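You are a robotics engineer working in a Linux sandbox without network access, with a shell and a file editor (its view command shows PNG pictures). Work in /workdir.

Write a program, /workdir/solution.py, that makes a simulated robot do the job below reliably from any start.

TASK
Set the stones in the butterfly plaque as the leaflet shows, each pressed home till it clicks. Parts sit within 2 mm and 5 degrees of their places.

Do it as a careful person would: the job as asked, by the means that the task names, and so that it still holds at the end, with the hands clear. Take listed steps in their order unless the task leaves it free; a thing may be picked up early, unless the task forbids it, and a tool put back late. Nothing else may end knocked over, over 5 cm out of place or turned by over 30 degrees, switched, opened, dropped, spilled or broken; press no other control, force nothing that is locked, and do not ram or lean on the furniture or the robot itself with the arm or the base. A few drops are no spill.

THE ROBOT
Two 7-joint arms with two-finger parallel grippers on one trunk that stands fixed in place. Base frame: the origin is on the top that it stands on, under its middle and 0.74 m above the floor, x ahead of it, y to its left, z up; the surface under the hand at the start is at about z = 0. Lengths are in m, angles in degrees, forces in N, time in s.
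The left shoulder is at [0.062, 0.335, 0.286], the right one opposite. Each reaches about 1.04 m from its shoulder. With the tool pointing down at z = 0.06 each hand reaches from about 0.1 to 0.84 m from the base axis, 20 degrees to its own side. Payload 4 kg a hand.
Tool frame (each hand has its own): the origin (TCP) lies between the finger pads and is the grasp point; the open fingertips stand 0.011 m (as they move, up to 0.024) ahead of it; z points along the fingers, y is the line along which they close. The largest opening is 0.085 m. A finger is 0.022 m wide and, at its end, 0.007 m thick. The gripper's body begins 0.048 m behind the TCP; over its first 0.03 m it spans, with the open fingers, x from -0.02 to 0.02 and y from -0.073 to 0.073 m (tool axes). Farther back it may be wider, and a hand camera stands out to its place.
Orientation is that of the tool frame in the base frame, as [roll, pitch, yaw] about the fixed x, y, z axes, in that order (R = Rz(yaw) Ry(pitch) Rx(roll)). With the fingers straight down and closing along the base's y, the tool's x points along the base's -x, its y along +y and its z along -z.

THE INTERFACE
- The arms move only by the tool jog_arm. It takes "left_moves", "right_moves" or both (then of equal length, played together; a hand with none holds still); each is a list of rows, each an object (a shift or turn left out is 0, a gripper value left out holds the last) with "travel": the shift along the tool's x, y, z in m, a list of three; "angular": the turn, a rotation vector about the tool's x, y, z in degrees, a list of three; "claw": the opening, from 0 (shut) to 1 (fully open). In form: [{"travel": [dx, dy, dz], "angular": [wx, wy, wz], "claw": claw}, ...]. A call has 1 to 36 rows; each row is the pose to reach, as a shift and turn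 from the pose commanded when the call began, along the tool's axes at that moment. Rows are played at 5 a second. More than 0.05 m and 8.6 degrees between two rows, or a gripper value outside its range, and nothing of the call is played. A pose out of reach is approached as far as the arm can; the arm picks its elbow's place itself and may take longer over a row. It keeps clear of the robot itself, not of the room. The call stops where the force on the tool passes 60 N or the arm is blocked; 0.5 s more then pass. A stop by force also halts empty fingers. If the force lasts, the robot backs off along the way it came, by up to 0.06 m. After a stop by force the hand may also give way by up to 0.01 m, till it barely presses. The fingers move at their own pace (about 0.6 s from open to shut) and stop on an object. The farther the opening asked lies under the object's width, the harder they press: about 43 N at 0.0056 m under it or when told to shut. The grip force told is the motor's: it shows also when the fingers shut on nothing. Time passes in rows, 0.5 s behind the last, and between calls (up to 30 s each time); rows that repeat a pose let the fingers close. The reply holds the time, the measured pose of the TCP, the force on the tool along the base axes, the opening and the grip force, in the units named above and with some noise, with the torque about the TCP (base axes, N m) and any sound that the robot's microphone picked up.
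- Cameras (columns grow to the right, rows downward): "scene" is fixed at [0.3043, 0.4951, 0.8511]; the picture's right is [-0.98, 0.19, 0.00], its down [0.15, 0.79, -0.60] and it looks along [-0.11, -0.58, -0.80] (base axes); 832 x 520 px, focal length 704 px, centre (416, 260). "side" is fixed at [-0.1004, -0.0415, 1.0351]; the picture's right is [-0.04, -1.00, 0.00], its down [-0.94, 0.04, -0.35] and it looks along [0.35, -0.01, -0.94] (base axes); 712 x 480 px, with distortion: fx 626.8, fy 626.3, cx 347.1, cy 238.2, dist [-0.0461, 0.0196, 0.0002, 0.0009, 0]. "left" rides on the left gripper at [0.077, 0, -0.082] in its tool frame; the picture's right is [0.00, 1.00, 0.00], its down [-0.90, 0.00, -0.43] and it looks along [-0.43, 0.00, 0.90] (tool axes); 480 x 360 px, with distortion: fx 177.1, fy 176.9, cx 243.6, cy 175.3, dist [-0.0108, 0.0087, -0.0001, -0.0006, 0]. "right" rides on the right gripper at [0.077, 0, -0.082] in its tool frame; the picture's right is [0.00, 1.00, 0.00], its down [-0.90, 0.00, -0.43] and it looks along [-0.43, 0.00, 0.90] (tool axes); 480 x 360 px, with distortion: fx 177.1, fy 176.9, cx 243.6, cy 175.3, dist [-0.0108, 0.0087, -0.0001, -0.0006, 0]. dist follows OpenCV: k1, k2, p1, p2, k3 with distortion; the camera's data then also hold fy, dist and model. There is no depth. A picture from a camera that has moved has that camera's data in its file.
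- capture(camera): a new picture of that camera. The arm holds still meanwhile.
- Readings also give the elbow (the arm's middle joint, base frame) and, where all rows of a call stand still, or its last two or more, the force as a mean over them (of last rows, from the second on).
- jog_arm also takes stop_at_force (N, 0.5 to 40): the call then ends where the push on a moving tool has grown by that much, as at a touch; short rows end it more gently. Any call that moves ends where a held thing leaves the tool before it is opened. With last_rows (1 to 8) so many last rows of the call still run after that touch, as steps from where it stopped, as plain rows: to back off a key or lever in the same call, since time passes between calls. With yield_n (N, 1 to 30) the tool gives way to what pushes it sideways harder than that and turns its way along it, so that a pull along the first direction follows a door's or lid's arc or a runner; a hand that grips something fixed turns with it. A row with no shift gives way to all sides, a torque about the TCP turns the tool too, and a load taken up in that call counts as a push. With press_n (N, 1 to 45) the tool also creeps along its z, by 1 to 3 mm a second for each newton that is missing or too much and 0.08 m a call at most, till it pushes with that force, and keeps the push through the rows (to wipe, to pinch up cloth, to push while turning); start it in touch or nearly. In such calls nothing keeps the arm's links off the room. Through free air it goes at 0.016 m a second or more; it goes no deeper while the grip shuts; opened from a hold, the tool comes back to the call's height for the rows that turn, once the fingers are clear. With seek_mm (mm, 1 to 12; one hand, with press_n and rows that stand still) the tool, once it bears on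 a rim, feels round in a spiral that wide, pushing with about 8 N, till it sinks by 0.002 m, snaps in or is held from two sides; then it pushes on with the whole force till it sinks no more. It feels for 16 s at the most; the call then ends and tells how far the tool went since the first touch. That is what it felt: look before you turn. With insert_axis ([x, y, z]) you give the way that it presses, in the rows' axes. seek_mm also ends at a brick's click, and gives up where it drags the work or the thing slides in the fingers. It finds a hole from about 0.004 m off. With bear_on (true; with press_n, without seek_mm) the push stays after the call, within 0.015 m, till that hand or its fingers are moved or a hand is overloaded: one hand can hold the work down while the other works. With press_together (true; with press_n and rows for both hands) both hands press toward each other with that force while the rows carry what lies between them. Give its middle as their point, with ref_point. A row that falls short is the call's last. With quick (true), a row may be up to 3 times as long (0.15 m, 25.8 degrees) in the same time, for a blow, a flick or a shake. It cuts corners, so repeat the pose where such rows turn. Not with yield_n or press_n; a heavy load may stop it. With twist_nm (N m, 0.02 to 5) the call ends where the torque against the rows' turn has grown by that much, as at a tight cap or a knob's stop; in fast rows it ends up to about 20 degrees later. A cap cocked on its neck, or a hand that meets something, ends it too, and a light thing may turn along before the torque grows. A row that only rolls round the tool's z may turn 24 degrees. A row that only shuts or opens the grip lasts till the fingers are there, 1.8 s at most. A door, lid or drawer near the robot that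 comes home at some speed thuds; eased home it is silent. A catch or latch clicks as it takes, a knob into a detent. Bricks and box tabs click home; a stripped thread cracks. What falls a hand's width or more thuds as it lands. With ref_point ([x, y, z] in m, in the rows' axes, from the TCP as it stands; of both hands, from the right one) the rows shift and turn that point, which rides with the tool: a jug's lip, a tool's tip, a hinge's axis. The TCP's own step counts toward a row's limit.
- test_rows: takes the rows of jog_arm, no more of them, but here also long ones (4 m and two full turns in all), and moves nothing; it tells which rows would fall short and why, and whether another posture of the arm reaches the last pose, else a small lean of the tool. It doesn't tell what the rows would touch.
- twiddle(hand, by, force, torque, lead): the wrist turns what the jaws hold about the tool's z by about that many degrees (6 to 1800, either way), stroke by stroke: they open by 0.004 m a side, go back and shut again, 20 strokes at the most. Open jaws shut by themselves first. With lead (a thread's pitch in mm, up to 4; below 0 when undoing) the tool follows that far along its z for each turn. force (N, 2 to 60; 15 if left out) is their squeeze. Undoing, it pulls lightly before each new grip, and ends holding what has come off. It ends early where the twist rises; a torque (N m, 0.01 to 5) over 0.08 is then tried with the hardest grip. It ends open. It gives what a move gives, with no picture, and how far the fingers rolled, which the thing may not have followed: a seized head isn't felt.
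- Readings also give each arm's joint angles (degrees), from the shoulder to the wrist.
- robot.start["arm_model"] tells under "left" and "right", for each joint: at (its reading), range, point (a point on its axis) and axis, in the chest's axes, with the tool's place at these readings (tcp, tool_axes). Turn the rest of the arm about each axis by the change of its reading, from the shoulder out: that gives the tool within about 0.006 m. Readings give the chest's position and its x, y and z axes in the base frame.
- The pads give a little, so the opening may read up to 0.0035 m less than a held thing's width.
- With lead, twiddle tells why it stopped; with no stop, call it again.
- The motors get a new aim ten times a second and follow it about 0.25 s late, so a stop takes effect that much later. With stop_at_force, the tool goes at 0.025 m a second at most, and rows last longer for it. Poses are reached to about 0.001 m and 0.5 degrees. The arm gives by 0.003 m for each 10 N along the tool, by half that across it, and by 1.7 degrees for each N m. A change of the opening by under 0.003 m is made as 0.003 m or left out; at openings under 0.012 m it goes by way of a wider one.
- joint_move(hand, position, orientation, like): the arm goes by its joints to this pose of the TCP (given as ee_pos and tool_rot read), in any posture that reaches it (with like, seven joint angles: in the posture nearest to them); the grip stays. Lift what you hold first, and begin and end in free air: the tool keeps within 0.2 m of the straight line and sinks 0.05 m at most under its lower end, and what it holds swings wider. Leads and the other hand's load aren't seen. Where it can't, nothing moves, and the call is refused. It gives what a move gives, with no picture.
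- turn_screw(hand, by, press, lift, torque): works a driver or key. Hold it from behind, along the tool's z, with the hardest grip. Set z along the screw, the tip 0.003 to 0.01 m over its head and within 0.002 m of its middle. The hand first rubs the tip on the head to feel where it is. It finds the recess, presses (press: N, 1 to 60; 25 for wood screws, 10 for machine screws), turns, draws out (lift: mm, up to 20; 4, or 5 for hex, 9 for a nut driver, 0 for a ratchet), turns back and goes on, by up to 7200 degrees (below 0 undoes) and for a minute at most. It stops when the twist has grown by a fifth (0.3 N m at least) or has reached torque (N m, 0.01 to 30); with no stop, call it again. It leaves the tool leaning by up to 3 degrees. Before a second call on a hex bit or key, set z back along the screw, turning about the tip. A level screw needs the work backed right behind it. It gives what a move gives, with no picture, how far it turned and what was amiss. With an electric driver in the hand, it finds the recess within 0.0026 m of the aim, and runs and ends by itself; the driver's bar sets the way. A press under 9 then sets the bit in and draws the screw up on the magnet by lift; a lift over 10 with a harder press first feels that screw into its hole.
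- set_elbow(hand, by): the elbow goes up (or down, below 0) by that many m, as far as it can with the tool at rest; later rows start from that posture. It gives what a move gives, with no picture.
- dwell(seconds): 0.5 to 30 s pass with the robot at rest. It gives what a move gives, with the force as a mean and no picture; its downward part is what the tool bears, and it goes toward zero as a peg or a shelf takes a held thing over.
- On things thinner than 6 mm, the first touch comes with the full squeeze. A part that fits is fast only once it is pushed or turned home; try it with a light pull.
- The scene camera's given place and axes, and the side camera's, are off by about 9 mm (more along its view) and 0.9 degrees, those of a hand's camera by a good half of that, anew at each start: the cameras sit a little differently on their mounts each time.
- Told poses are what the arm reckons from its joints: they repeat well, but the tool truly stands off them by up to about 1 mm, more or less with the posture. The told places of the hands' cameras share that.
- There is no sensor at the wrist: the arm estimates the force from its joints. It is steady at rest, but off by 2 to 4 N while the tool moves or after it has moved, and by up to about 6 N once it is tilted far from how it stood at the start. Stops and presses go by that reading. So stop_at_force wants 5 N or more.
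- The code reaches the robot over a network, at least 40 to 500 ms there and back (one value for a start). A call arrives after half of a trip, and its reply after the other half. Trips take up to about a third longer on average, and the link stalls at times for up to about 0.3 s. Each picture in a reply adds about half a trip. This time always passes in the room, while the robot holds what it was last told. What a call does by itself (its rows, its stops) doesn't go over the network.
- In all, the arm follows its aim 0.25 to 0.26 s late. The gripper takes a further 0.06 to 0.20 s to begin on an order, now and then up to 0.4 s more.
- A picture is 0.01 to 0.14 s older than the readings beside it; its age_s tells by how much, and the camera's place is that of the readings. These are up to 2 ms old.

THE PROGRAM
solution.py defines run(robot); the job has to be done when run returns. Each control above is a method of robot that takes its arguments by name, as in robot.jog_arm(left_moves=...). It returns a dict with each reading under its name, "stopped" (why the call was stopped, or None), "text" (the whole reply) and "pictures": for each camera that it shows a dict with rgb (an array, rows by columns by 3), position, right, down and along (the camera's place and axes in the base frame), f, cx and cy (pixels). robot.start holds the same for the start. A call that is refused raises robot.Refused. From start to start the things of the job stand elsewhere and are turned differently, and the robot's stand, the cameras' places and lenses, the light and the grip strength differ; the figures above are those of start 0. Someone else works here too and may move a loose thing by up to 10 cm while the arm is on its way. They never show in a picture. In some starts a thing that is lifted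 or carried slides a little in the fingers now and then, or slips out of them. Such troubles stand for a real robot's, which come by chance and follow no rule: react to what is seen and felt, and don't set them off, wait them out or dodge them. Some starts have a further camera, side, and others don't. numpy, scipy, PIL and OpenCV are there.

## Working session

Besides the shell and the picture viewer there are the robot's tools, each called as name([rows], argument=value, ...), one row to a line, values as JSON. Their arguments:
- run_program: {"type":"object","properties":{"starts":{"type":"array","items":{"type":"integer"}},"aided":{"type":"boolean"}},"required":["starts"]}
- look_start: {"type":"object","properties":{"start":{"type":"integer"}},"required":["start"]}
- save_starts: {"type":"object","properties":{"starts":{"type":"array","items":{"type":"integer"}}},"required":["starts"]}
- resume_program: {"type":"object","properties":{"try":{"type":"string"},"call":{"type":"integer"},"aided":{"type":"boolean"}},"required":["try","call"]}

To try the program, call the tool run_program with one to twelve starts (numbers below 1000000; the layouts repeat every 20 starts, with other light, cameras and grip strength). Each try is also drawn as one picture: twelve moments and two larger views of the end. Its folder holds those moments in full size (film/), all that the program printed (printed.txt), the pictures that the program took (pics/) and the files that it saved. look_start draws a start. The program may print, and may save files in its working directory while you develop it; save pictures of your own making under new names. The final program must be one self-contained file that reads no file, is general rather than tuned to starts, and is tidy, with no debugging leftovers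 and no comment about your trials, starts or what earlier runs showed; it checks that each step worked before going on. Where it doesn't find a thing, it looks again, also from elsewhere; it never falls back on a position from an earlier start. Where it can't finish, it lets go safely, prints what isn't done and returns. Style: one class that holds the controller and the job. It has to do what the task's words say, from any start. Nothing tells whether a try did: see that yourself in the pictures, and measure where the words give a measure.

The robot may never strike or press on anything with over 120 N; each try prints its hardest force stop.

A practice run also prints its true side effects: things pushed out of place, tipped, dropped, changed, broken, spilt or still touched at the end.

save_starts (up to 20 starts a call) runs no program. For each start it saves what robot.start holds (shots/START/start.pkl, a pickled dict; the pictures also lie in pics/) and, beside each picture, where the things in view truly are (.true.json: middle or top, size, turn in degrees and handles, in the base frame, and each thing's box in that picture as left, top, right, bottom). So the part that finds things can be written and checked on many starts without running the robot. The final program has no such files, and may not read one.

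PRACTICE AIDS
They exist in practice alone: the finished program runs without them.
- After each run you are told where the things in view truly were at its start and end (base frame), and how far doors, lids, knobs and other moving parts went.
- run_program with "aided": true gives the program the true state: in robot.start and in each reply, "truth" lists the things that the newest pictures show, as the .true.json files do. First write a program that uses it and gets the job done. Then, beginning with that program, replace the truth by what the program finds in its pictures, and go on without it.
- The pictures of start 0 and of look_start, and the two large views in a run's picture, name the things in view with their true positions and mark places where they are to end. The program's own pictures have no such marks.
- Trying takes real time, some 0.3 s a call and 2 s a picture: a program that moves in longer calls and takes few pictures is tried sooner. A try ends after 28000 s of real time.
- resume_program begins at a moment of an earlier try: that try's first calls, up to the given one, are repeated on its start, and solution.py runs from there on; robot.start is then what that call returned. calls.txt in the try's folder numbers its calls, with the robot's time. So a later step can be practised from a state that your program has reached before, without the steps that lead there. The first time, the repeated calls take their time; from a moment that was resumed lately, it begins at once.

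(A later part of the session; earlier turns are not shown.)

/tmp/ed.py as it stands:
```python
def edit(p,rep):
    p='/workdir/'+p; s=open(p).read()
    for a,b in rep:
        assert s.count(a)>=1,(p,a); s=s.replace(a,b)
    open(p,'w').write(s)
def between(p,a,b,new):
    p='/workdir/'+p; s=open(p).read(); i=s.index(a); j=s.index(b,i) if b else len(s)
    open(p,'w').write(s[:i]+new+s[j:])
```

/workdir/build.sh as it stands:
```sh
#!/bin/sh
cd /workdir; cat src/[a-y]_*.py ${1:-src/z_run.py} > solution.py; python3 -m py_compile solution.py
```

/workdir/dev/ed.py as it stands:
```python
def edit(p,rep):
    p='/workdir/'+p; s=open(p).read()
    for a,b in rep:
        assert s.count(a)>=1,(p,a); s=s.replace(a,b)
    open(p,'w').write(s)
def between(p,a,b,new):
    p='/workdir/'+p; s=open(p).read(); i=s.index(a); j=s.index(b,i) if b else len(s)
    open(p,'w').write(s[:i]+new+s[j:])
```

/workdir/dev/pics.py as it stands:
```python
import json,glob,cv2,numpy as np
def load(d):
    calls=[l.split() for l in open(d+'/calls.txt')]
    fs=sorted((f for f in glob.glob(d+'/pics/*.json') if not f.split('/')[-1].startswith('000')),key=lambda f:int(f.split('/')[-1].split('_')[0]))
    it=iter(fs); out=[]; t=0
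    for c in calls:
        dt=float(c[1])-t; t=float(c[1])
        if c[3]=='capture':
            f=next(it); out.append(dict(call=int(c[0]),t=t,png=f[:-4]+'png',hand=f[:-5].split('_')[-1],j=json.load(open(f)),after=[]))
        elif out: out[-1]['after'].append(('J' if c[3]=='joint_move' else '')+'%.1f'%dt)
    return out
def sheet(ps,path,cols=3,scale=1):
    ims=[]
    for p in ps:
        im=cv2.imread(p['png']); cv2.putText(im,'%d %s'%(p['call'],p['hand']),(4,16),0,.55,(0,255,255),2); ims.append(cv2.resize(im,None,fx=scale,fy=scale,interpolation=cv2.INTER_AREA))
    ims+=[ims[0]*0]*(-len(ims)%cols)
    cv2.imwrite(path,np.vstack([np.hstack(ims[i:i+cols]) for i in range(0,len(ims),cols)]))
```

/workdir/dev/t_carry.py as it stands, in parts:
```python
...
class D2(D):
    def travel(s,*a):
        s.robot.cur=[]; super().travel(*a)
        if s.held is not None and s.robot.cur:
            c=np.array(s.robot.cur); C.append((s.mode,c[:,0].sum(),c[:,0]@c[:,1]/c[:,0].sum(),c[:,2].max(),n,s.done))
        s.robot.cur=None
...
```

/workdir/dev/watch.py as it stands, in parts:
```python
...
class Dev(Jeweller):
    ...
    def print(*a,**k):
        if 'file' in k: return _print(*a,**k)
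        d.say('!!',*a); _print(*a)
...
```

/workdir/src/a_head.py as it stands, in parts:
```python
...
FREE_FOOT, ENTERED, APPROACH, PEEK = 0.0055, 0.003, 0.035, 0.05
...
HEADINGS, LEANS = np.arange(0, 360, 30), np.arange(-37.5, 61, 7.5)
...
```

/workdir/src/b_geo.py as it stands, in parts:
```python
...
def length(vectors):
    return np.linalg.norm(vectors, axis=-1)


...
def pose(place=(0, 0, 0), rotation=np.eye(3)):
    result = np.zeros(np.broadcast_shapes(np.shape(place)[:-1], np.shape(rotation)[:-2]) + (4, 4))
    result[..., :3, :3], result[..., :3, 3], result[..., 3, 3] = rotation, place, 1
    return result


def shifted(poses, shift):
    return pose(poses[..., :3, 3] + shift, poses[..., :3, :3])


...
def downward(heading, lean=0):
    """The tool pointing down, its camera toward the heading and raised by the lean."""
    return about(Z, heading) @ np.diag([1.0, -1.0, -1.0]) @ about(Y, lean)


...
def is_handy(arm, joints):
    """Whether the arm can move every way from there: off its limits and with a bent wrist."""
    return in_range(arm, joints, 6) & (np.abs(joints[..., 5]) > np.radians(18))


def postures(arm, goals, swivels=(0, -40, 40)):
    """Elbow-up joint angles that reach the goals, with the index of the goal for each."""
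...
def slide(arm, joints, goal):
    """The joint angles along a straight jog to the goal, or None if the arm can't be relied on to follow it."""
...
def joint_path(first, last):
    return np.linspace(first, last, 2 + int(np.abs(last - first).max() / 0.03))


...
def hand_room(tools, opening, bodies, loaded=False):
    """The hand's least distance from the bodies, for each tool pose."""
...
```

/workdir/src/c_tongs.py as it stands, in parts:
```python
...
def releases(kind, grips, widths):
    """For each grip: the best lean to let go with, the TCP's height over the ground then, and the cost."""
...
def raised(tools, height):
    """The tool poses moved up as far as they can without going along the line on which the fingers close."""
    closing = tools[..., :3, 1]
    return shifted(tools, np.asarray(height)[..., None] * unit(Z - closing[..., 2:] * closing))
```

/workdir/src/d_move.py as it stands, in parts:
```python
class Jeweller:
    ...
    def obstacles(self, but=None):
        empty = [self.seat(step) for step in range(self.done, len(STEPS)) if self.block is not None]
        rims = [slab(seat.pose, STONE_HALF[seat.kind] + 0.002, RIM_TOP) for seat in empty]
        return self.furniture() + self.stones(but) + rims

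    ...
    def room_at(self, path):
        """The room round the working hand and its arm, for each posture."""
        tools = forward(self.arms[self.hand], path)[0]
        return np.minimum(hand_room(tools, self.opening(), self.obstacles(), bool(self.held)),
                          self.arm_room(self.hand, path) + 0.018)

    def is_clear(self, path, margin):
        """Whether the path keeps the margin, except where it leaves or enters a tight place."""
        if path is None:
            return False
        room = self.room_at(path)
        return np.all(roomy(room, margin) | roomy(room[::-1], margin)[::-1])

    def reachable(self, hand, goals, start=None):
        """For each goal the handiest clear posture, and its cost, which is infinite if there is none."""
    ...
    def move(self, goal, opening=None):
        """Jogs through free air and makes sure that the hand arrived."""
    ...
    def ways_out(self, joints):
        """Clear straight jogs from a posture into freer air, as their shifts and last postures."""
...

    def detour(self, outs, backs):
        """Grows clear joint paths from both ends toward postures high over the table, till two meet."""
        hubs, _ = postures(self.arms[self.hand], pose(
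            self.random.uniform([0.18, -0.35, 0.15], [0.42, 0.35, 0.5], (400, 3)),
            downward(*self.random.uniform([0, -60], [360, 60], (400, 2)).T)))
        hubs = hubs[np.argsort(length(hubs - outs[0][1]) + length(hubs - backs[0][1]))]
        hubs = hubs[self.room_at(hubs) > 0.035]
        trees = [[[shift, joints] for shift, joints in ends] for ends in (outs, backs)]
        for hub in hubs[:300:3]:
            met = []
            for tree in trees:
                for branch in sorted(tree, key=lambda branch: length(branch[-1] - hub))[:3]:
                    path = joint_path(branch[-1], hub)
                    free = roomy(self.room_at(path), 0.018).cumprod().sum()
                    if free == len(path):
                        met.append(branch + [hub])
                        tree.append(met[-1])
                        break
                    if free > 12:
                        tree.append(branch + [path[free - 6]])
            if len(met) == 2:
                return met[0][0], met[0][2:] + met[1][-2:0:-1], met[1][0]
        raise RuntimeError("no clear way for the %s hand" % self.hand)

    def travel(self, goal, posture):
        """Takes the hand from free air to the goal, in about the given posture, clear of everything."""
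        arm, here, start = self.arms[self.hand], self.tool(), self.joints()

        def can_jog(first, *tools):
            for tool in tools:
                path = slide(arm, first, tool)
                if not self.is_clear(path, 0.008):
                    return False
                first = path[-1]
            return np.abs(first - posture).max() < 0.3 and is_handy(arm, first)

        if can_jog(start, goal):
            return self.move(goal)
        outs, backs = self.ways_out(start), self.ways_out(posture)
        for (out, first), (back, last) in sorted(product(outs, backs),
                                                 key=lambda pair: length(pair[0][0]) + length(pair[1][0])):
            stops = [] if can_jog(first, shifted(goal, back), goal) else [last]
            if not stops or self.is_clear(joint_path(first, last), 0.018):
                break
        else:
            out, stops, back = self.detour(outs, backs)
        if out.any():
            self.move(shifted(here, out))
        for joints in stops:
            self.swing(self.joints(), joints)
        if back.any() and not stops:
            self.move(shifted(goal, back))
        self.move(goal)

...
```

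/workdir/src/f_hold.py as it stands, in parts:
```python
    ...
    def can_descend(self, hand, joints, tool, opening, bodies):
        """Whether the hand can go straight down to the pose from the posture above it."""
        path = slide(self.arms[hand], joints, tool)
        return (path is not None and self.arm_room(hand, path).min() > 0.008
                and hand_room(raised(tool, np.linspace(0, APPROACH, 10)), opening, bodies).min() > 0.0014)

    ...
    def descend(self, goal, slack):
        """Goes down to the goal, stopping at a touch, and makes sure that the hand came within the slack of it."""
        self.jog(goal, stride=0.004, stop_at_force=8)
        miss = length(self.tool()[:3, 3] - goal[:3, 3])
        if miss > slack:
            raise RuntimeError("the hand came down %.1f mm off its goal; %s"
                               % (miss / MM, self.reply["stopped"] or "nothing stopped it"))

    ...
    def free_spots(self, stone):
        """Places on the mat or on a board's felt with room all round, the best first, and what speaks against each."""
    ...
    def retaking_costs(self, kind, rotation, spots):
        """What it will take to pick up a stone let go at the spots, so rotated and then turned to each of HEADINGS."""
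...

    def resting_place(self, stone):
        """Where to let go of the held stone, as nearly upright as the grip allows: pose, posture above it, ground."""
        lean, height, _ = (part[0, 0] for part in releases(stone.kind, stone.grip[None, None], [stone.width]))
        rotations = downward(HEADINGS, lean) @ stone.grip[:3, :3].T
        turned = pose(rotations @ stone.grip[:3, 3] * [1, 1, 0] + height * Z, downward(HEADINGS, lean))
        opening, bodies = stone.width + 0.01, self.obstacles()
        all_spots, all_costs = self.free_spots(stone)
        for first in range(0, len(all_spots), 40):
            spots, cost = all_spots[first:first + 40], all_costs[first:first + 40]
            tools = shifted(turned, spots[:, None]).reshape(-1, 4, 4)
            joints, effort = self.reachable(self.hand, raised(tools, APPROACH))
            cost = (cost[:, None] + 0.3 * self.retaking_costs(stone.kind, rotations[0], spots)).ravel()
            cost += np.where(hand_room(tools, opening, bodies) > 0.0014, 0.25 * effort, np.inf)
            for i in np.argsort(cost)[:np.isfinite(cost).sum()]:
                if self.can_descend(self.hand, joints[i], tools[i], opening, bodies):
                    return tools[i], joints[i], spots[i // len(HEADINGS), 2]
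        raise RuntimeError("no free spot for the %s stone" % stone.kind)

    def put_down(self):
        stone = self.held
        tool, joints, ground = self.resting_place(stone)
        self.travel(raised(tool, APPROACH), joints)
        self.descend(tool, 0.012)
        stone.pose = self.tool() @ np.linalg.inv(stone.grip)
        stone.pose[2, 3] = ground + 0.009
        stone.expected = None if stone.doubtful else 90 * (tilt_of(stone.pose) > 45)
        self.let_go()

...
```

```bash
cd /workdir && export OMP_NUM_THREADS=1 OPENBLAS_NUM_THREADS=1 && rm -rf dev/src_v036 && cp -r src dev/src_v036 && python - <<'E'
exec(open('/workdir/dev/ed.py').read())
between('src/d_move.py','    def detour(self, outs, backs):','        trees = [[[shift','''    def route(self, goal, posture):
        """A plain way to the goal, as the shift out, the postures to swing to and the shift back; or None."""
        arm, start = self.arms[self.hand], self.joints()

        def can_jog(first, *tools):
            for tool in tools:
                path = slide(arm, first, tool)
                if not self.is_clear(path, 0.008):
                    return False
                first = path[-1]
            return np.abs(first - posture).max() < 0.3 and is_handy(arm, first)

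        if can_jog(start, goal):
            return np.zeros(3), [], np.zeros(3)
        for (out, first), (back, last) in sorted(product(self.ways_out(start), self.ways_out(posture)),
                                                 key=lambda pair: length(pair[0][0]) + length(pair[1][0])):
            if can_jog(first, shifted(goal, back), goal):
                return out, [], back
            if self.is_clear(joint_path(first, last), 0.018):
                return out, [last], back
        return None

    def detour(self, posture):
        """Grows clear joint paths from both ends toward postures well over the table, till two meet."""
        outs, backs = self.ways_out(self.joints()), self.ways_out(posture)
        places = self.random.uniform([0.18, -0.35, 0.15], [0.42, 0.35, 0.5], (400, 3))
        hubs, index = postures(self.arms[self.hand],
                               pose(places, downward(*self.random.uniform([0, -60], [360, 60], (400, 2)).T)))
        hubs = hubs[np.argsort(length(hubs - outs[0][1]) + length(hubs - backs[0][1])
                               + 15 * bool(self.held) * places[index, 2])]
        hubs = hubs[self.room_at(hubs) > 0.035]
''')
between('src/d_move.py','''        arm, here, start = self.arms[self.hand], self.tool(), self.joints()
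''','''        for joints in stops:
''','''        out, stops, back = self.route(goal, posture) or self.detour(posture)
        if out.any():
            self.move(shifted(self.tool(), out))
''')
between('src/f_hold.py','    def resting_place(self, stone):','        stone.pose = self.tool() @ np.linalg.inv(stone.grip)','''    def carrying_cost(self, goal, posture):
        """What speaks against carrying a stone to the goal: from high up it would fall hard and roll far."""
        route = self.route(goal, posture)
        return 5 if route is None else 20 * max(route[0][2], route[2][2], 0.025) - 0.5

    def resting_place(self, stone):
        """Where and how to let go of the held stone, as nearly upright as the grip allows."""
        lean, height, _ = (part[0, 0] for part in releases(stone.kind, stone.grip[None, None], [stone.width]))
        rotations = downward(HEADINGS, lean) @ stone.grip[:3, :3].T
        turned = pose(rotations @ stone.grip[:3, 3] * [1, 1, 0] + height * Z, downward(HEADINGS, lean))
        opening, bodies, ways = stone.width + 0.01, self.obstacles(), {}
        all_spots, all_costs = self.free_spots(stone)
        for first in range(0, len(all_spots), 40):
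            spots, cost = all_spots[first:first + 40], all_costs[first:first + 40]
            tools = shifted(turned, spots[:, None]).reshape(-1, 4, 4)
            above = raised(tools, APPROACH)
            joints, effort = self.reachable(self.hand, above)
            cost = (cost[:, None] + 0.3 * self.retaking_costs(stone.kind, rotations[0], spots)).ravel()
            cost += np.where(hand_room(tools, opening, bodies) > 0.0014, 0.25 * effort, np.inf)
            cost += 0.2 * np.abs(joints - self.joints()).max(axis=1)
            for i in np.argsort(cost)[:np.isfinite(cost).sum()]:
                spot, heading = divmod(i, len(HEADINGS))
                if (heading not in ways and all(cost[i] < way.cost for way in ways.values())
                        and self.can_descend(self.hand, joints[i], tools[i], opening, bodies)):
                    ways[heading] = Record(tool=tools[i], joints=joints[i], ground=spots[spot, 2],
                                           cost=cost[i] + self.carrying_cost(above[i], joints[i]))
            if ways:
                return min(ways.values(), key=lambda way: way.cost)
        raise RuntimeError("no free spot for the %s stone" % stone.kind)

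    def put_down(self):
        stone = self.held
        way = self.resting_place(stone)
        self.travel(raised(way.tool, APPROACH), way.joints)
        self.descend(way.tool, 0.012)
''')
edit('src/f_hold.py',[("stone.pose[2, 3] = ground + 0.009","stone.pose[2, 3] = way.ground + 0.009")])
E
./build.sh; grep -n "def travel" -A14 src/d_move.py; (python dev/t_carry.py 0 1 2 3 4 5 6 7 8 9 > /tmp/carry1.txt 2>&1 &) ; sleep 560; cat /tmp/carry1.txt
```

```text
265:    def travel(self, goal, posture):
266-        """Takes the hand from free air to the goal, in about the given posture, clear of everything."""
267-        out, stops, back = self.route(goal, posture) or self.detour(posture)
268-        if out.any():
269-            self.move(shifted(self.tool(), out))
270-        for joints in stops:
271-            self.swing(self.joints(), joints)
272-        if back.any() and not stops:
273-            self.move(shifted(goal, back))
274-        self.move(goal)
275-
276-    def parking(self, hand):
277-        joints = np.radians([-18, -22, 0, 95, 0, 65, 0])
278-        return forward(self.arms[hand], joints[None])[0][0], joints
279-
0 done 11 t 665 cpu 96 [] p2s/8 s2s/9 p5s/7 s3s/9 p5s/11 p3s/6 s5s/9 s2s/9 p2s/7 s3s/9 s2s/9 p2s/7 p11s/11 s2s/9 s2s/9 p2s/6 p12s/7 s5s/13 p4s/6 p3s/6 s2s/9 p2s/6 s2s/9
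1 done 11 t 494 cpu 41 [] s2s/9 p3s/6 p9s/10 s2s/9 p2s/7 p5s/11 s5s/13 p6s/7 s3s/9 s2s/9 s3s/9 s2s/9 s2s/9 s5s/13 s2s/9 p2s/6 s5s/13
2 done 11 t 593 cpu 72 [] p4s/6 p12s/10 s4s/13 s5s/13 p6s/10 p12s/12 s2s/9 s5s/13 p3s/11 s2s/9 s2s/9 s2s/9 s2s/9 s3s/9 p4s/6 p3s/6 s2s/9 p2s/7 p5s/10 s4s/13
3 done 11 t 507 cpu 45 [] p2s/7 s2s/9 p7s/10 p3s/6 s5s/9 s2s/9 p2s/7 s2s/9 s2s/9 s5s/13 p2s/7 s5s/9 p2s/8 s5s/13 s8s/19 s2s/9 s6s/13
4 done 11 t 612 cpu 86 [] s2s/9 p5s/7 p3s/7 s7s/13 p14s/11 p12s/13 s2s/9 s5s/13 p2s/7 s2s/9 p4s/7 s2s/9 s3s/9 s2s/9 p2s/7 p11s/8 s2s/9 p11s/12 p3s/6 s5s/13 s2s/9
5 done 8 t 314 cpu 24 ['no pink stone is in sight', 'no pink stone is in sight', 'no pink stone is in sight', 'no pink stone is in sight', 'no pink stone is in sight', 'no pink stone is in sight'] s2s/9 p7s/10 s6s/13 s2s/9 s2s/9 p2s/7 s3s/9 s2s/9 s2s/9 s4s/13
6 done 11 t 490 cpu 44 [] p5s/10 s5s/13 s2s/9 s2s/9 p5s/7 s5s/13 s2s/9 s2s/9 s6s/13 p12s/17 s2s/9 s5s/13 p5s/6 p12s/10 s8s/13 p11s/10 s3s/9
7 done 11 t 585 cpu 69 [] s9s/11 p6s/11 s2s/9 p13s/13 s2s/9 s2s/9 p4s/7 s5s/13 s2s/9 p2s/7 p12s/13 s2s/9 p4s/7 p12s/10 s5s/13 p3s/7 p3s/7 s2s/9 s2s/9 s4s/9
8 done 11 t 651 cpu 53 [] p2s/6 p12s/16 s3s/9 p4s/6 s3s/9 s2s/9 s3s/9 p2s/7 s2s/9 p2s/7 s2s/9 p2s/7 p9s/15 s4s/13 s2s/9 s5s/13 s2s/9 p3s/7 s2s/9
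```

```bash
cd /workdir && export OMP_NUM_THREADS=1 OPENBLAS_NUM_THREADS=1 && sleep 45; tail -3 /tmp/carry1.txt; awk 'length>120' solution.py; python -m pyflakes solution.py 2>&1 | head; timeout 500 python dev/t_reach.py 108 600 > /tmp/reach.txt 2>&1; wc -l /tmp/reach.txt; grep -v '  $' /tmp/reach.txt | head -50
```

```text
9 done 11 t 523 cpu 76 [] s3s/9 p5s/10 p3s/7 s7s/13 p5s/11 p3s/7 s2s/9 p3s/7 s5s/13 p10s/7 p5s/11 s6s/13 s2s/9 s3s/9 s8s/13 s2s/9 s5s/13 p4s/6 s2s/9
p 76 secs 404 mean z 0.070 max z >.12: 8 >.15: 2 >.2: 0
s 107 secs 355 mean z 0.093 max z >.12: 31 >.15: 1 >.2: 0
python3.13: No module named pyflakes
80 /tmp/reach.txt
108 OK step 1 orange tip 180 tries 4 at [374. 220.   8.] block [230.  30.]  ODD
127 OK step 9 pink tip 0 tries 2 at [148. 243.   8.] block [330. -70.]  ODD
140 OK step 11 white tip 0 tries 2 at [145. 240.   8.] block [230. -70.]  ODD
143 OK step 10 white tip 0 tries 2 at [158. 309.   8.] block [230.  30.]  ODD
151 OK step 2 orange tip 0 tries 2 at [147. 245.   8.] block [280.  30.]  ODD
163 OK step 8 pink tip 0 tries 2 at [ 44. 242.   8.] block [230.  30.]  ODD
166 OK step 10 white tip 0 tries 2 at [184. 341.   8.] block [330.  30.]  ODD
167 OK step 6 purple tip 0 tries 2 at [ 133. -318.    8.] block [330. -70.]  ODD
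168 OK step 7 purple tip 90 tries 3 at [176. 329.   9.] block [230.  30.]  ODD
```

```bash
cd /workdir && cp solution.py dev/solution_v042.py
```

```text
(no output)
```

run_program(starts=[160,161,162,163,164,165,166,167,168,169])

```text
start 160: the program ran to its end; ended at 2506 s after 1358 calls; force stops 0; side effects: none; picture: runs/042_start160/film.png
truly, at the start (base frame, m): black round stone middle [0.329, 0.08, 0.008], turned -124.0 degrees; orange oval stone middle [0.188, 0.202, 0.008], turned -78.0 degrees; orange oval stone middle [0.309, -0.256, 0.013], turned 107.0 degrees; teal round stone middle [0.252, 0.161, 0.018], turned 25.0 degrees; pink round stone middle [0.168, 0.082, 0.018], turned 179.0 degrees; purple square stone middle [0.238, 0.113, 0.018], turned -166.0 degrees; white round stone middle [0.114, 0.184, 0.008], turned -69.0 degrees; teal round stone middle [0.167, -0.294, 0.018], turned -57.0 degrees; pink round stone middle [0.241, -0.198, 0.008], turned 2.0 degrees; purple square stone middle [0.155, -0.349, 0.009], turned 150.0 degrees; white round stone middle [0.131, -0.219, 0.008], turned 174.0 degrees; butterfly plaque leaflet middle [0.494, 0.024, 0.133], turned -86.0 degrees; headscarf middle [0.388, -0.568, 0.026], its own corners [[0.467, -0.513, 0.005], [0.434, -0.589, 0.012], [0.344, -0.707, 0.003], [0.31, -0.52, 0.001]], 26% lying open; butterfly plaque middle [0.231, -0.07, 0.027], turned -90.0 degrees; stone board middle [0.22, 0.135, 0.005], turned -90.0 degrees; stone board middle [0.22, -0.275, 0.005], turned -90.0 degrees
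truly, at the end (base frame, m): black round stone middle [0.28, -0.07, 0.034], turned 158.0 degrees; orange oval stone middle [0.194, -0.071, 0.034], turned -89.0 degrees; orange oval stone middle [0.24, -0.07, 0.034], turned -88.0 degrees; teal round stone middle [0.257, -0.112, 0.034], turned -31.0 degrees; pink round stone middle [0.281, -0.146, 0.034], turned 132.0 degrees; purple square stone middle [0.207, -0.035, 0.034], turned 180.0 degrees; white round stone middle [0.177, -0.015, 0.034], turned -11.0 degrees; teal round stone middle [0.257, -0.028, 0.034], turned -101.0 degrees; pink round stone middle [0.28, 0.006, 0.034], turned -108.0 degrees; purple square stone middle [0.207, -0.107, 0.034], turned 0.0 degrees; white round stone middle [0.177, -0.127, 0.034], turned 169.0 degrees
Step 1: the orange stone can't be made out under the hand
Step 3: stopped in row 3 (left hand): the held thing left the tool; the commanded pose is now the measured one
Step 7: the right arm found no way
Step 7: the left arm found no way
Step 7: the right arm found no way
Step 7: the left arm found no way
Step 7: the right arm found no way
Step 7: the right arm found no way
All the stones are set.

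start 161: the program ran to its end; ended at 1234 s after 569 calls; force stops 0; side effects: none; picture: runs/042_start161/film.png
truly, at the start (base frame, m): black round stone middle [0.371, 0.008, 0.008], turned -178.0 degrees; orange oval stone middle [0.244, 0.032, 0.018], turned 66.0 degrees; orange oval stone middle [0.442, -0.35, 0.009], turned -153.0 degrees; teal round stone middle [0.407, 0.148, 0.013], turned -127.0 degrees; pink round stone middle [0.313, 0.139, 0.018], turned -64.0 degrees; purple square stone middle [0.365, 0.062, 0.018], turned -127.0 degrees; white round stone middle [0.329, 0.084, 0.018], turned 39.0 degrees; teal round stone middle [0.346, -0.273, 0.018], turned 77.0 degrees; pink round stone middle [0.302, -0.349, 0.018], turned -14.0 degrees; purple square stone middle [0.241, -0.268, 0.018], turned 48.0 degrees; white round stone middle [0.24, -0.391, 0.008], turned 85.0 degrees; headscarf middle [0.488, -0.618, 0.026], its own corners [[0.567, -0.563, 0.005], [0.534, -0.639, 0.012], [0.444, -0.757, 0.003], [0.411, -0.57, 0.001]], 26% lying open; stone board middle [0.32, -0.325, 0.005], turned -90.0 degrees; butterfly plaque leaflet middle [0.591, -0.15, 0.133], turned -92.0 degrees; butterfly plaque middle [0.331, -0.12, 0.027], turned -90.0 degrees; setting block middle [0.33, -0.12, 0.015], turned -90.0 degrees
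truly, at the end (base frame, m): black round stone middle [0.38, -0.121, 0.034], turned 23.0 degrees; orange oval stone middle [0.294, -0.121, 0.034], turned 91.0 degrees; orange oval stone middle [0.34, -0.121, 0.034], turned 91.0 degrees; teal round stone middle [0.357, -0.163, 0.034], turned -44.0 degrees; pink round stone middle [0.381, -0.045, 0.034], turned -111.0 degrees; purple square stone middle [0.307, -0.157, 0.034], turned -180.0 degrees; white round stone middle [0.277, -0.065, 0.034], turned 11.0 degrees; teal round stone middle [0.357, -0.079, 0.034], turned 76.0 degrees; pink round stone middle [0.381, -0.197, 0.034], turned 67.0 degrees; purple square stone middle [0.307, -0.085, 0.034], turned 90.0 degrees; white round stone middle [0.277, -0.177, 0.034], turned 133.0 degrees
All the stones are set.

start 162: the program ran to its end; ended at 1831 s after 958 calls; force stops 0; side effects: none; picture: runs/042_start162/film.png
truly, at the start (base frame, m): black round stone middle [0.427, 0.086, 0.008], turned 144.0 degrees; orange oval stone middle [0.4, 0.215, 0.008], turned -101.0 degrees; orange oval stone middle [0.368, -0.33, 0.018], turned -147.0 degrees; teal round stone middle [0.268, 0.169, 0.018], turned -180.0 degrees; pink round stone middle [0.262, 0.095, 0.018], turned 74.0 degrees; purple square stone middle [0.363, 0.111, 0.018], turned 25.0 degrees; white round stone middle [0.423, 0.137, 0.008], turned -152.0 degrees; teal round stone middle [0.409, -0.247, 0.013], turned 99.0 degrees; pink round stone middle [0.303, -0.208, 0.008], turned 131.0 degrees; purple square stone middle [0.345, -0.259, 0.018], turned 83.0 degrees; white round stone middle [0.213, -0.258, 0.008], turned 108.0 degrees; butterfly plaque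 leaflet middle [0.587, -0.055, 0.133], turned -86.0 degrees; headscarf middle [0.488, -0.568, 0.026], its own corners [[0.567, -0.513, 0.005], [0.534, -0.589, 0.012], [0.444, -0.707, 0.003], [0.41, -0.52, 0.001]], 26% lying open; stone board middle [0.32, -0.275, 0.005], turned -90.0 degrees; butterfly plaque middle [0.331, -0.07, 0.027], turned -90.0 degrees; stone board middle [0.32, 0.128, 0.005], turned -92.0 degrees
truly, at the end (base frame, m): black round stone middle [0.381, -0.07, 0.034], turned -100.0 degrees; orange oval stone middle [0.295, -0.07, 0.034], turned 92.0 degrees; orange oval stone middle [0.341, -0.07, 0.034], turned -89.0 degrees; teal round stone middle [0.358, -0.112, 0.034], turned 180.0 degrees; pink round stone middle [0.382, -0.146, 0.034], turned 53.0 degrees; purple square stone middle [0.307, -0.034, 0.034], turned 0.0 degrees; white round stone middle [0.277, -0.014, 0.034], turned 49.0 degrees; teal round stone middle [0.357, -0.028, 0.034], turned 9.0 degrees; pink round stone middle [0.381, 0.006, 0.034], turned 95.0 degrees; purple square stone middle [0.308, -0.106, 0.034], turned 90.0 degrees; white round stone middle [0.278, -0.126, 0.034], turned 87.0 degrees
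Step 1: the orange stone is not where it was seen
Step 1: the grip on the orange stone reads 0 mm
Step 2: the orange stone is not where it was seen
Step 2: the orange stone is not where it was seen
Step 9: the pink stone is not where it was seen
Step 9: the pink stone is not where it was seen
All the stones are set.

start 163: the program ran to its end; ended at 1169 s after 633 calls; force stops 0; side effects: none; picture: runs/042_start163/film.png
truly, at the start (base frame, m): black round stone middle [0.262, 0.215, 0.018], turned 61.0 degrees; orange oval stone middle [0.132, 0.301, 0.008], turned -60.0 degrees; orange oval stone middle [0.288, -0.267, 0.008], turned 101.0 degrees; teal round stone middle [0.311, 0.187, 0.013], turned -58.0 degrees; pink round stone middle [0.131, 0.247, 0.008], turned 150.0 degrees; purple square stone middle [0.231, 0.249, 0.018], turned 75.0 degrees; white round stone middle [0.229, 0.287, 0.018], turned -172.0 degrees; teal round stone middle [0.221, -0.182, 0.018], turned -91.0 degrees; pink round stone middle [0.31, -0.192, 0.008], turned -41.0 degrees; purple square stone middle [0.125, -0.228, 0.008], turned -61.0 degrees; white round stone middle [0.196, -0.109, 0.008], turned -24.0 degrees; butterfly plaque leaflet middle [0.482, 0.088, 0.133], turned -98.0 degrees; butterfly plaque middle [0.231, 0.03, 0.027], turned -90.0 degrees; stone board middle [0.22, -0.175, 0.005], turned -90.0 degrees; setting block middle [0.23, 0.03, 0.015], turned -90.0 degrees; stone board middle [0.22, 0.235, 0.005], turned -90.0 degrees
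truly, at the end (base frame, m): black round stone middle [0.28, 0.029, 0.034], turned 78.0 degrees; orange oval stone middle [0.194, 0.029, 0.034], turned -90.0 degrees; orange oval stone middle [0.24, 0.029, 0.034], turned 91.0 degrees; teal round stone middle [0.256, -0.013, 0.034], turned -36.0 degrees; pink round stone middle [0.28, -0.047, 0.034], turned 144.0 degrees; purple square stone middle [0.207, 0.065, 0.034], turned 0.0 degrees; white round stone middle [0.176, -0.027, 0.034], turned 126.0 degrees; teal round stone middle [0.257, 0.071, 0.034], turned -61.0 degrees; pink round stone middle [0.281, 0.105, 0.034], turned 23.0 degrees; purple square stone middle [0.206, -0.007, 0.034], turned 0.0 degrees; white round stone middle [0.177, 0.085, 0.034], turned 21.0 degrees
All the stones are set.

start 164: the program ran to its end; ended at 1444 s after 711 calls; force stops 0; side effects: none; picture: runs/042_start164/film.png
truly, at the start (base frame, m): black round stone middle [0.349, 0.158, 0.008], turned 162.0 degrees; orange oval stone middle [0.369, 0.271, 0.018], turned 71.0 degrees; orange oval stone middle [0.206, -0.146, 0.008], turned -28.0 degrees; teal round stone middle [0.32, 0.261, 0.018], turned -90.0 degrees; pink round stone middle [0.299, 0.193, 0.018], turned -126.0 degrees; purple square stone middle [0.417, 0.219, 0.009], turned -52.0 degrees; white round stone middle [0.26, 0.158, 0.008], turned 98.0 degrees; teal round stone middle [0.309, -0.241, 0.013], turned 106.0 degrees; pink round stone middle [0.321, -0.101, 0.008], turned -7.0 degrees; purple square stone middle [0.396, -0.185, 0.018], turned -54.0 degrees; white round stone middle [0.25, -0.12, 0.018], turned 97.0 degrees; butterfly plaque middle [0.331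, 0.03, 0.027], turned -90.0 degrees; setting block middle [0.33, 0.03, 0.015], turned -90.0 degrees; stone board middle [0.32, 0.235, 0.005], turned -90.0 degrees; butterfly plaque leaflet middle [0.597, -0.012, 0.133], turned -87.0 degrees; stone board middle [0.32, -0.175, 0.005], turned -90.0 degrees
truly, at the end (base frame, m): black round stone middle [0.38, 0.03, 0.034], turned -161.0 degrees; orange oval stone middle [0.294, 0.029, 0.034], turned 91.0 degrees; orange oval stone middle [0.34, 0.03, 0.034], turned 91.0 degrees; teal round stone middle [0.357, 0.072, 0.034], turned -165.0 degrees; pink round stone middle [0.381, -0.046, 0.034], turned -131.0 degrees; purple square stone middle [0.307, -0.007, 0.034], turned 0.0 degrees; white round stone middle [0.277, 0.085, 0.034], turned -97.0 degrees; teal round stone middle [0.357, -0.012, 0.034], turned 144.0 degrees; pink round stone middle [0.381, 0.106, 0.034], turned 94.0 degrees; purple square stone middle [0.307, 0.065, 0.034], turned 0.0 degrees; white round stone middle [0.277, -0.027, 0.034], turned 119.0 degrees
Step 9: the pink stone is not where it was seen
All the stones are set.

start 165: the program ran to its end; ended at 1049 s after 502 calls; force stops 0; side effects: none; picture: runs/042_start165/film.png
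truly, at the start (base frame, m): black round stone middle [0.346, 0.13, 0.018], turned -108.0 degrees; orange oval stone middle [0.334, 0.097, 0.018], turned -91.0 degrees; orange oval stone middle [0.21, -0.207, 0.009], turned 0.0 degrees; teal round stone middle [0.229, 0.191, 0.018], turned 62.0 degrees; pink round stone middle [0.261, 0.1, 0.018], turned 74.0 degrees; purple square stone middle [0.314, 0.142, 0.018], turned -88.0 degrees; white round stone middle [0.354, 0.194, 0.008], turned 23.0 degrees; teal round stone middle [0.19, -0.33, 0.018], turned 120.0 degrees; pink round stone middle [0.284, -0.222, 0.018], turned -137.0 degrees; purple square stone middle [0.244, -0.292, 0.018], turned -80.0 degrees; white round stone middle [0.355, -0.316, 0.008], turned -48.0 degrees; butterfly plaque leaflet middle [0.539, 0.056, 0.133], turned -93.0 degrees; stone board middle [0.263, -0.279, 0.005], turned -86.0 degrees; stone board middle [0.276, 0.136, 0.005], turned -98.0 degrees; butterfly plaque middle [0.281, -0.07, 0.027], turned -90.0 degrees; setting block middle [0.28, -0.07, 0.015], turned -90.0 degrees
truly, at the end (base frame, m): black round stone middle [0.33, -0.07, 0.034], turned -106.0 degrees; orange oval stone middle [0.244, -0.071, 0.034], turned -89.0 degrees; orange oval stone middle [0.29, -0.07, 0.034], turned 92.0 degrees; teal round stone middle [0.306, -0.028, 0.034], turned 18.0 degrees; pink round stone middle [0.332, -0.146, 0.034], turned 133.0 degrees; purple square stone middle [0.256, -0.035, 0.034], turned -89.0 degrees; white round stone middle [0.226, -0.015, 0.034], turned 73.0 degrees; teal round stone middle [0.307, -0.112, 0.034], turned 91.0 degrees; pink round stone middle [0.33, 0.006, 0.034], turned -149.0 degrees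; purple square stone middle [0.257, -0.107, 0.034], turned -89.0 degrees; white round stone middle [0.227, -0.127, 0.034], turned -4.0 degrees
All the stones are set.

start 166: the program ran to its end; ended at 1060 s after 563 calls; force stops 0; side effects: none; picture: runs/042_start166/film.png
truly, at the start (base frame, m): black round stone middle [0.321, 0.222, 0.018], turned 141.0 degrees; orange oval stone middle [0.443, 0.223, 0.009], turned 74.0 degrees; orange oval stone middle [0.259, -0.155, 0.018], turned 92.0 degrees; teal round stone middle [0.409, 0.177, 0.013], turned -87.0 degrees; pink round stone middle [0.192, 0.198, 0.008], turned -90.0 degrees; purple square stone middle [0.287, 0.247, 0.018], turned -11.0 degrees; white round stone middle [0.226, 0.274, 0.008], turned -92.0 degrees; teal round stone middle [0.365, -0.216, 0.018], turned -87.0 degrees; pink round stone middle [0.284, -0.197, 0.018], turned 3.0 degrees; purple square stone middle [0.291, -0.118, 0.018], turned -66.0 degrees; white round stone middle [0.23, -0.247, 0.008], turned 166.0 degrees; stone board middle [0.32, 0.235, 0.005], turned -90.0 degrees; butterfly plaque middle [0.331, 0.03, 0.027], turned -90.0 degrees; butterfly plaque leaflet middle [0.577, -0.029, 0.133], turned -81.0 degrees; setting block middle [0.33, 0.03, 0.015], turned -90.0 degrees; stone board middle [0.307, -0.165, 0.005], turned -85.0 degrees
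truly, at the end (base frame, m): black round stone middle [0.381, 0.03, 0.034], turned 94.0 degrees; orange oval stone middle [0.341, 0.03, 0.034], turned 91.0 degrees; orange oval stone middle [0.295, 0.03, 0.034], turned 91.0 degrees; teal round stone middle [0.358, -0.012, 0.034], turned -126.0 degrees; pink round stone middle [0.382, 0.106, 0.034], turned -133.0 degrees; purple square stone middle [0.308, -0.006, 0.034], turned 0.0 degrees; white round stone middle [0.278, 0.086, 0.034], turned 48.0 degrees; teal round stone middle [0.358, 0.072, 0.034], turned -115.0 degrees; pink round stone middle [0.382, -0.046, 0.034], turned -77.0 degrees; purple square stone middle [0.308, 0.066, 0.034], turned -90.0 degrees; white round stone middle [0.278, -0.026, 0.034], turned 129.0 degrees
All the stones are set.

start 167: the program ran to its end; ended at 1380 s after 733 calls; force stops 0; side effects: none; picture: runs/042_start167/film.png
truly, at the start (base frame, m): black round stone middle [0.272, 0.214, 0.008], turned -174.0 degrees; orange oval stone middle [0.259, 0.087, 0.018], turned 4.0 degrees; orange oval stone middle [0.229, -0.262, 0.011], turned -9.0 degrees; teal round stone middle [0.279, 0.16, 0.018], turned -105.0 degrees; pink round stone middle [0.212, 0.171, 0.008], turned -138.0 degrees; purple square stone middle [0.395, 0.11, 0.018], turned 75.0 degrees; white round stone middle [0.353, 0.098, 0.018], turned -164.0 degrees; teal round stone middle [0.409, -0.278, 0.013], turned 100.0 degrees; pink round stone middle [0.433, -0.191, 0.008], turned 132.0 degrees; purple square stone middle [0.215, -0.314, 0.009], turned 0.0 degrees; white round stone middle [0.321, -0.289, 0.018], turned 37.0 degrees; butterfly plaque leaflet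 middle [0.578, 0.041, 0.133], turned -97.0 degrees; stone board middle [0.32, -0.275, 0.005], turned -90.0 degrees; butterfly plaque middle [0.331, -0.07, 0.027], turned -90.0 degrees; setting block middle [0.33, -0.07, 0.015], turned -90.0 degrees; headscarf middle [0.488, -0.568, 0.026], its own corners [[0.567, -0.513, 0.005], [0.534, -0.589, 0.012], [0.444, -0.708, 0.003], [0.41, -0.52, 0.001]], 26% lying open
truly, at the end (base frame, m): black round stone middle [0.381, -0.07, 0.034], turned -64.0 degrees; orange oval stone middle [0.295, -0.07, 0.034], turned 91.0 degrees; orange oval stone middle [0.341, -0.07, 0.034], turned 91.0 degrees; teal round stone middle [0.358, -0.112, 0.034], turned -104.0 degrees; pink round stone middle [0.382, -0.146, 0.034], turned 108.0 degrees; purple square stone middle [0.308, -0.106, 0.034], turned 90.0 degrees; white round stone middle [0.278, -0.014, 0.034], turned -25.0 degrees; teal round stone middle [0.358, -0.028, 0.034], turned 176.0 degrees; pink round stone middle [0.382, 0.006, 0.034], turned -37.0 degrees; purple square stone middle [0.308, -0.034, 0.034], turned -180.0 degrees; white round stone middle [0.278, -0.126, 0.034], turned 94.0 degrees
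Step 10: stopped (right hand): the held thing left the tool; the commanded pose is now the measured one
All the stones are set.

start 168: the program ran to its end; ended at 2549 s after 1384 calls; force stops 0; side effects: none; picture: runs/042_start168/film.png
truly, at the start (base frame, m): black round stone middle [0.228, 0.25, 0.018], turned 132.0 degrees; orange oval stone middle [0.301, 0.219, 0.009], turned 61.0 degrees; orange oval stone middle [0.312, -0.235, 0.009], turned 91.0 degrees; teal round stone middle [0.281, 0.26, 0.018], turned 166.0 degrees; pink round stone middle [0.188, 0.235, 0.018], turned -129.0 degrees; purple square stone middle [0.114, 0.283, 0.008], turned 21.0 degrees; white round stone middle [0.225, 0.192, 0.018], turned -84.0 degrees; teal round stone middle [0.126, -0.206, 0.013], turned -118.0 degrees; pink round stone middle [0.208, -0.212, 0.018], turned 42.0 degrees; purple square stone middle [0.123, -0.113, 0.009], turned -34.0 degrees; white round stone middle [0.194, -0.11, 0.008], turned -178.0 degrees; butterfly plaque leaflet middle [0.48, -0.015, 0.133], turned -82.0 degrees; butterfly plaque middle [0.231, 0.03, 0.027], turned -90.0 degrees; stone board middle [0.217, -0.18, 0.005], turned -89.0 degrees; stone board middle [0.209, 0.239, 0.005], turned -101.0 degrees; setting block middle [0.23, 0.03, 0.015], turned -90.0 degrees
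truly, at the end (base frame, m): black round stone middle [0.281, 0.03, 0.034], turned 163.0 degrees; orange oval stone middle [0.241, 0.03, 0.034], turned 91.0 degrees; orange oval stone middle [0.195, 0.03, 0.034], turned -89.0 degrees; teal round stone middle [0.258, 0.072, 0.034], turned -134.0 degrees; pink round stone middle [0.282, -0.046, 0.034], turned -93.0 degrees; purple square stone middle [0.208, -0.006, 0.034], turned 90.0 degrees; white round stone middle [0.178, -0.026, 0.034], turned -117.0 degrees; teal round stone middle [0.258, -0.012, 0.034], turned -81.0 degrees; pink round stone middle [0.282, 0.106, 0.034], turned 20.0 degrees; purple square stone middle [0.208, 0.066, 0.034], turned 0.0 degrees; white round stone middle [0.178, 0.086, 0.034], turned -67.0 degrees
Step 3: the black stone is not where it was seen
Step 3: no black stone is in sight
Step 3: the black stone is not where it was seen
Step 3: the black stone is not where it was seen
Step 6: the purple stone is not where it was seen
Step 7: the purple stone is not where it was seen
Step 7: the purple stone is not where it was seen
Step 7: the purple stone is not where it was seen
Step 7: the purple stone is not where it was seen
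Step 7: the purple stone is not where it was seen
Step 7: the purple stone is not where it was seen
Step 7: the purple stone is not where it was seen
All the stones are set.

start 169: the program ran to its end; ended at 1666 s after 824 calls; force stops 0; side effects: none; picture: runs/042_start169/film.png
truly, at the start (base frame, m): black round stone middle [0.293, 0.107, 0.008], turned -147.0 degrees; orange oval stone middle [0.351, 0.137, 0.018], turned 144.0 degrees; orange oval stone middle [0.363, -0.144, 0.008], turned -100.0 degrees; teal round stone middle [0.231, 0.226, 0.013], turned 35.0 degrees; pink round stone middle [0.408, 0.219, 0.008], turned -33.0 degrees; purple square stone middle [0.346, 0.207, 0.018], turned -76.0 degrees; white round stone middle [0.318, 0.252, 0.008], turned 29.0 degrees; teal round stone middle [0.264, -0.321, 0.008], turned 164.0 degrees; pink round stone middle [0.389, -0.27, 0.018], turned 150.0 degrees; purple square stone middle [0.31, -0.193, 0.018], turned 130.0 degrees; white round stone middle [0.41, -0.24, 0.008], turned 83.0 degrees; stone board middle [0.32, 0.185, 0.005], turned -90.0 degrees; butterfly plaque middle [0.331, -0.02, 0.027], turned -90.0 degrees; setting block middle [0.33, -0.02, 0.015], turned -90.0 degrees; butterfly plaque leaflet middle [0.582, -0.125, 0.133], turned -86.0 degrees; stone board middle [0.317, -0.225, 0.005], turned -94.0 degrees
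truly, at the end (base frame, m): black round stone middle [0.38, -0.02, 0.034], turned 90.0 degrees; orange oval stone middle [0.294, -0.021, 0.034], turned 92.0 degrees; orange oval stone middle [0.34, -0.02, 0.034], turned -88.0 degrees; teal round stone middle [0.357, 0.022, 0.034], turned 92.0 degrees; pink round stone middle [0.382, -0.096, 0.034], turned -94.0 degrees; purple square stone middle [0.308, -0.056, 0.034], turned 0.0 degrees; white round stone middle [0.278, -0.077, 0.034], turned -2.0 degrees; teal round stone middle [0.358, -0.062, 0.034], turned 119.0 degrees; pink round stone middle [0.381, 0.056, 0.034], turned 155.0 degrees; purple square stone middle [0.307, 0.016, 0.034], turned -180.0 degrees; white round stone middle [0.277, 0.035, 0.034], turned 3.0 degrees
Step 4: stopped in row 3 (right hand): the held thing left the tool; the commanded pose is now the measured one
Step 7: stopped in row 3 (right hand): the held thing left the tool; the commanded pose is now the measured one
All the stones are set.
```

```bash
cd /workdir && cmp solution.py dev/solution_v042.py && echo same && export OMP_NUM_THREADS=1 OPENBLAS_NUM_THREADS=1 && cat > /tmp/l.py <<'E'
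import sys; sys.path[:0]=['/workdir','/workdir/dev']
from pics import *
np.set_printoptions(suppress=True,precision=3,linewidth=200)
P=load(sys.argv[1]); lo=int(sys.argv[2])
skip=0
for i,p in enumerate(P):
    z=p['j']['position'][2]
    if p['call']<lo: continue
    if z>.3: print('-- survey',p['call']); continue
    if z>.2: continue
    if p['call']>int(sys.argv[3]): break
    print(p['call'],p['hand'][0],np.array(p['j']['position']),' '.join(p['after']))
E
awk '{print $4}' runs/042_start160/calls.txt | sort | uniq -c; grep -vE '^[0-9]+ [0-9.]+ s [a-z_]+$' runs/042_start160/calls.txt | head -20; python /tmp/l.py runs/042_start160 600 1130
```

```text
same
    331 capture
    803 jog_arm
    205 joint_move
609 l [ 0.176 -0.31   0.161] J4.3 1.2
612 l [ 0.267 -0.375  0.137] 1.9
614 l [ 0.193 -0.41   0.157] 7.1 J2.8 J2.7 1.7 1.2 J4.6 J2.6 J1.8 1.0 1.2 J2.8 J2.7 1.2
-- survey 628
667 r [ 0.196 -0.325  0.167] J3.4 1.2
670 r [ 0.088 -0.184  0.166] J3.3 J3.1 1.4
674 r [ 0.124 -0.509  0.182] 2.3 J2.8 1.6
678 r [ 0.315 -0.382  0.181] J12.6 1.2 1.2 2.6 J2.9 J2.0 J1.3 1.0 1.2 2.6
-- survey 689
727 l [ 0.175 -0.31   0.162] 1.9
729 l [ 0.313 -0.382  0.182] 1.9
731 l [ 0.193 -0.408  0.158] 7.2 J3.1 J2.9 1.8 1.2 J4.6 J2.6 J1.7 1.1 0.9 J2.9 J2.7 1.2
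-- survey 745
788 r [ 0.202 -0.375  0.187] 1.9
790 r [ 0.262 -0.253  0.161] 3.5
792 r [ 0.084 -0.181  0.167] 5.4 J4.0 J4.0 1.2 1.1 2.7 J2.8 J2.6 J1.5 1.8 1.2 2.6
-- survey 805
846 l [ 0.176 -0.31   0.162] 1.9
848 l [ 0.295 -0.379  0.162] J2.6 1.2
851 l [ 0.193 -0.41   0.157] 6.9 J2.8 J2.8 1.8 1.1 J4.6 J2.7 J1.7 1.1 1.1 J2.9 J2.7 1.2
-- survey 865
908 l [ 0.178 -0.304  0.183] 1.7 J3.5 1.2
912 l [ 0.195 -0.409  0.156] 3.5
914 l [ 0.245 -0.303  0.106] 6.7 J2.9 J2.8 1.8 1.2 J4.6 J2.6 J1.8 1.0 1.1 J2.9 J2.7 1.2
-- survey 928
968 r [ 0.195 -0.325  0.168] 2.9 1.2
976 r [ 0.149 -0.214  0.167] 2.5
978 r [ 0.315 -0.22   0.187] J4.7 1.2
981 r [ 0.314 -0.376  0.182] 5.8 J3.3 1.1
985 r [ 0.169 -0.324  0.173] 1.3 2.4 1.1 1.2 2.1 2.7 1.0 1.2 1.8 2.4
996 r [ 0.292 -0.252  0.162] J4.1 1.1
999 r [ 0.303 -0.392  0.138] 2.8
1001 r [ 0.395 -0.316  0.157] J10.6 1.1 1.0 3.4 J2.9 J2.7 1.8
1009 l [ 0.27  -0.382  0.148] 1.3 2.4 1.1 1.2 4.7 J4.7 J4.6 1.6 2.7 1.2 1.2 4.4 J2.7 J4.3 J2.3 1.2 1.4 4.4 J1.9 J2.4 J2.2 1.8
1032 l [ 0.332 -0.355  0.138] 3.6
1034 l [ 0.274 -0.286  0.106] 2.2
1036 l [ 0.21  -0.394  0.137] 1.9 4.2
1039 l [ 0.397 -0.364  0.147] 1.3 2.4 1.0 1.1 4.0 1.2
1046 l [ 0.208 -0.028  0.15 ] 1.2 2.3 0.8 0.8 0.8 0.8 1.1 1.0 1.2 1.3 J2.5 1.2
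1059 l [ 0.254 -0.175  0.137] J3.7 1.2
1062 l [ 0.335 -0.244  0.106] 3.6
1064 l [ 0.229 -0.271  0.105] 5.6 J2.8 1.2
1068 l [ 0.239 -0.28   0.143] 1.3 2.4 1.1 1.2 2.1 2.8 0.9 1.2 1.4 1.7
1079 l [ 0.258 -0.292  0.138] 2.8
1081 l [ 0.217 -0.193  0.106] 1.5 J7.8 1.2
1085 l [ 0.321 -0.232  0.106] 2.6
1087 l [ 0.347 -0.318  0.106] 5.3 J5.2 1.2
1091 l [ 0.317 -0.191  0.144] 1.3 2.4 1.0 1.1 3.1 J4.0 J4.3 1.2 2.8 1.0 1.1 1.4 1.7 J3.8 J3.9 1.6
1108 l [ 0.382 -0.353  0.136] 3.6
1110 l [ 0.297 -0.322  0.105] 3.5
1112 l [ 0.375 -0.253  0.105] 2.7 1.3 J2.6 1.1
1117 l [ 0.302 -0.284  0.148] 1.3 2.4 1.1 1.2 J3.0 J2.9 1.2 1.2
1126 l [ 0.241 -0.061  0.15 ] 1.3 2.2 0.8 0.8 0.7 0.8 1.2 1.4 1.2 1.3 J5.6 1.2
```

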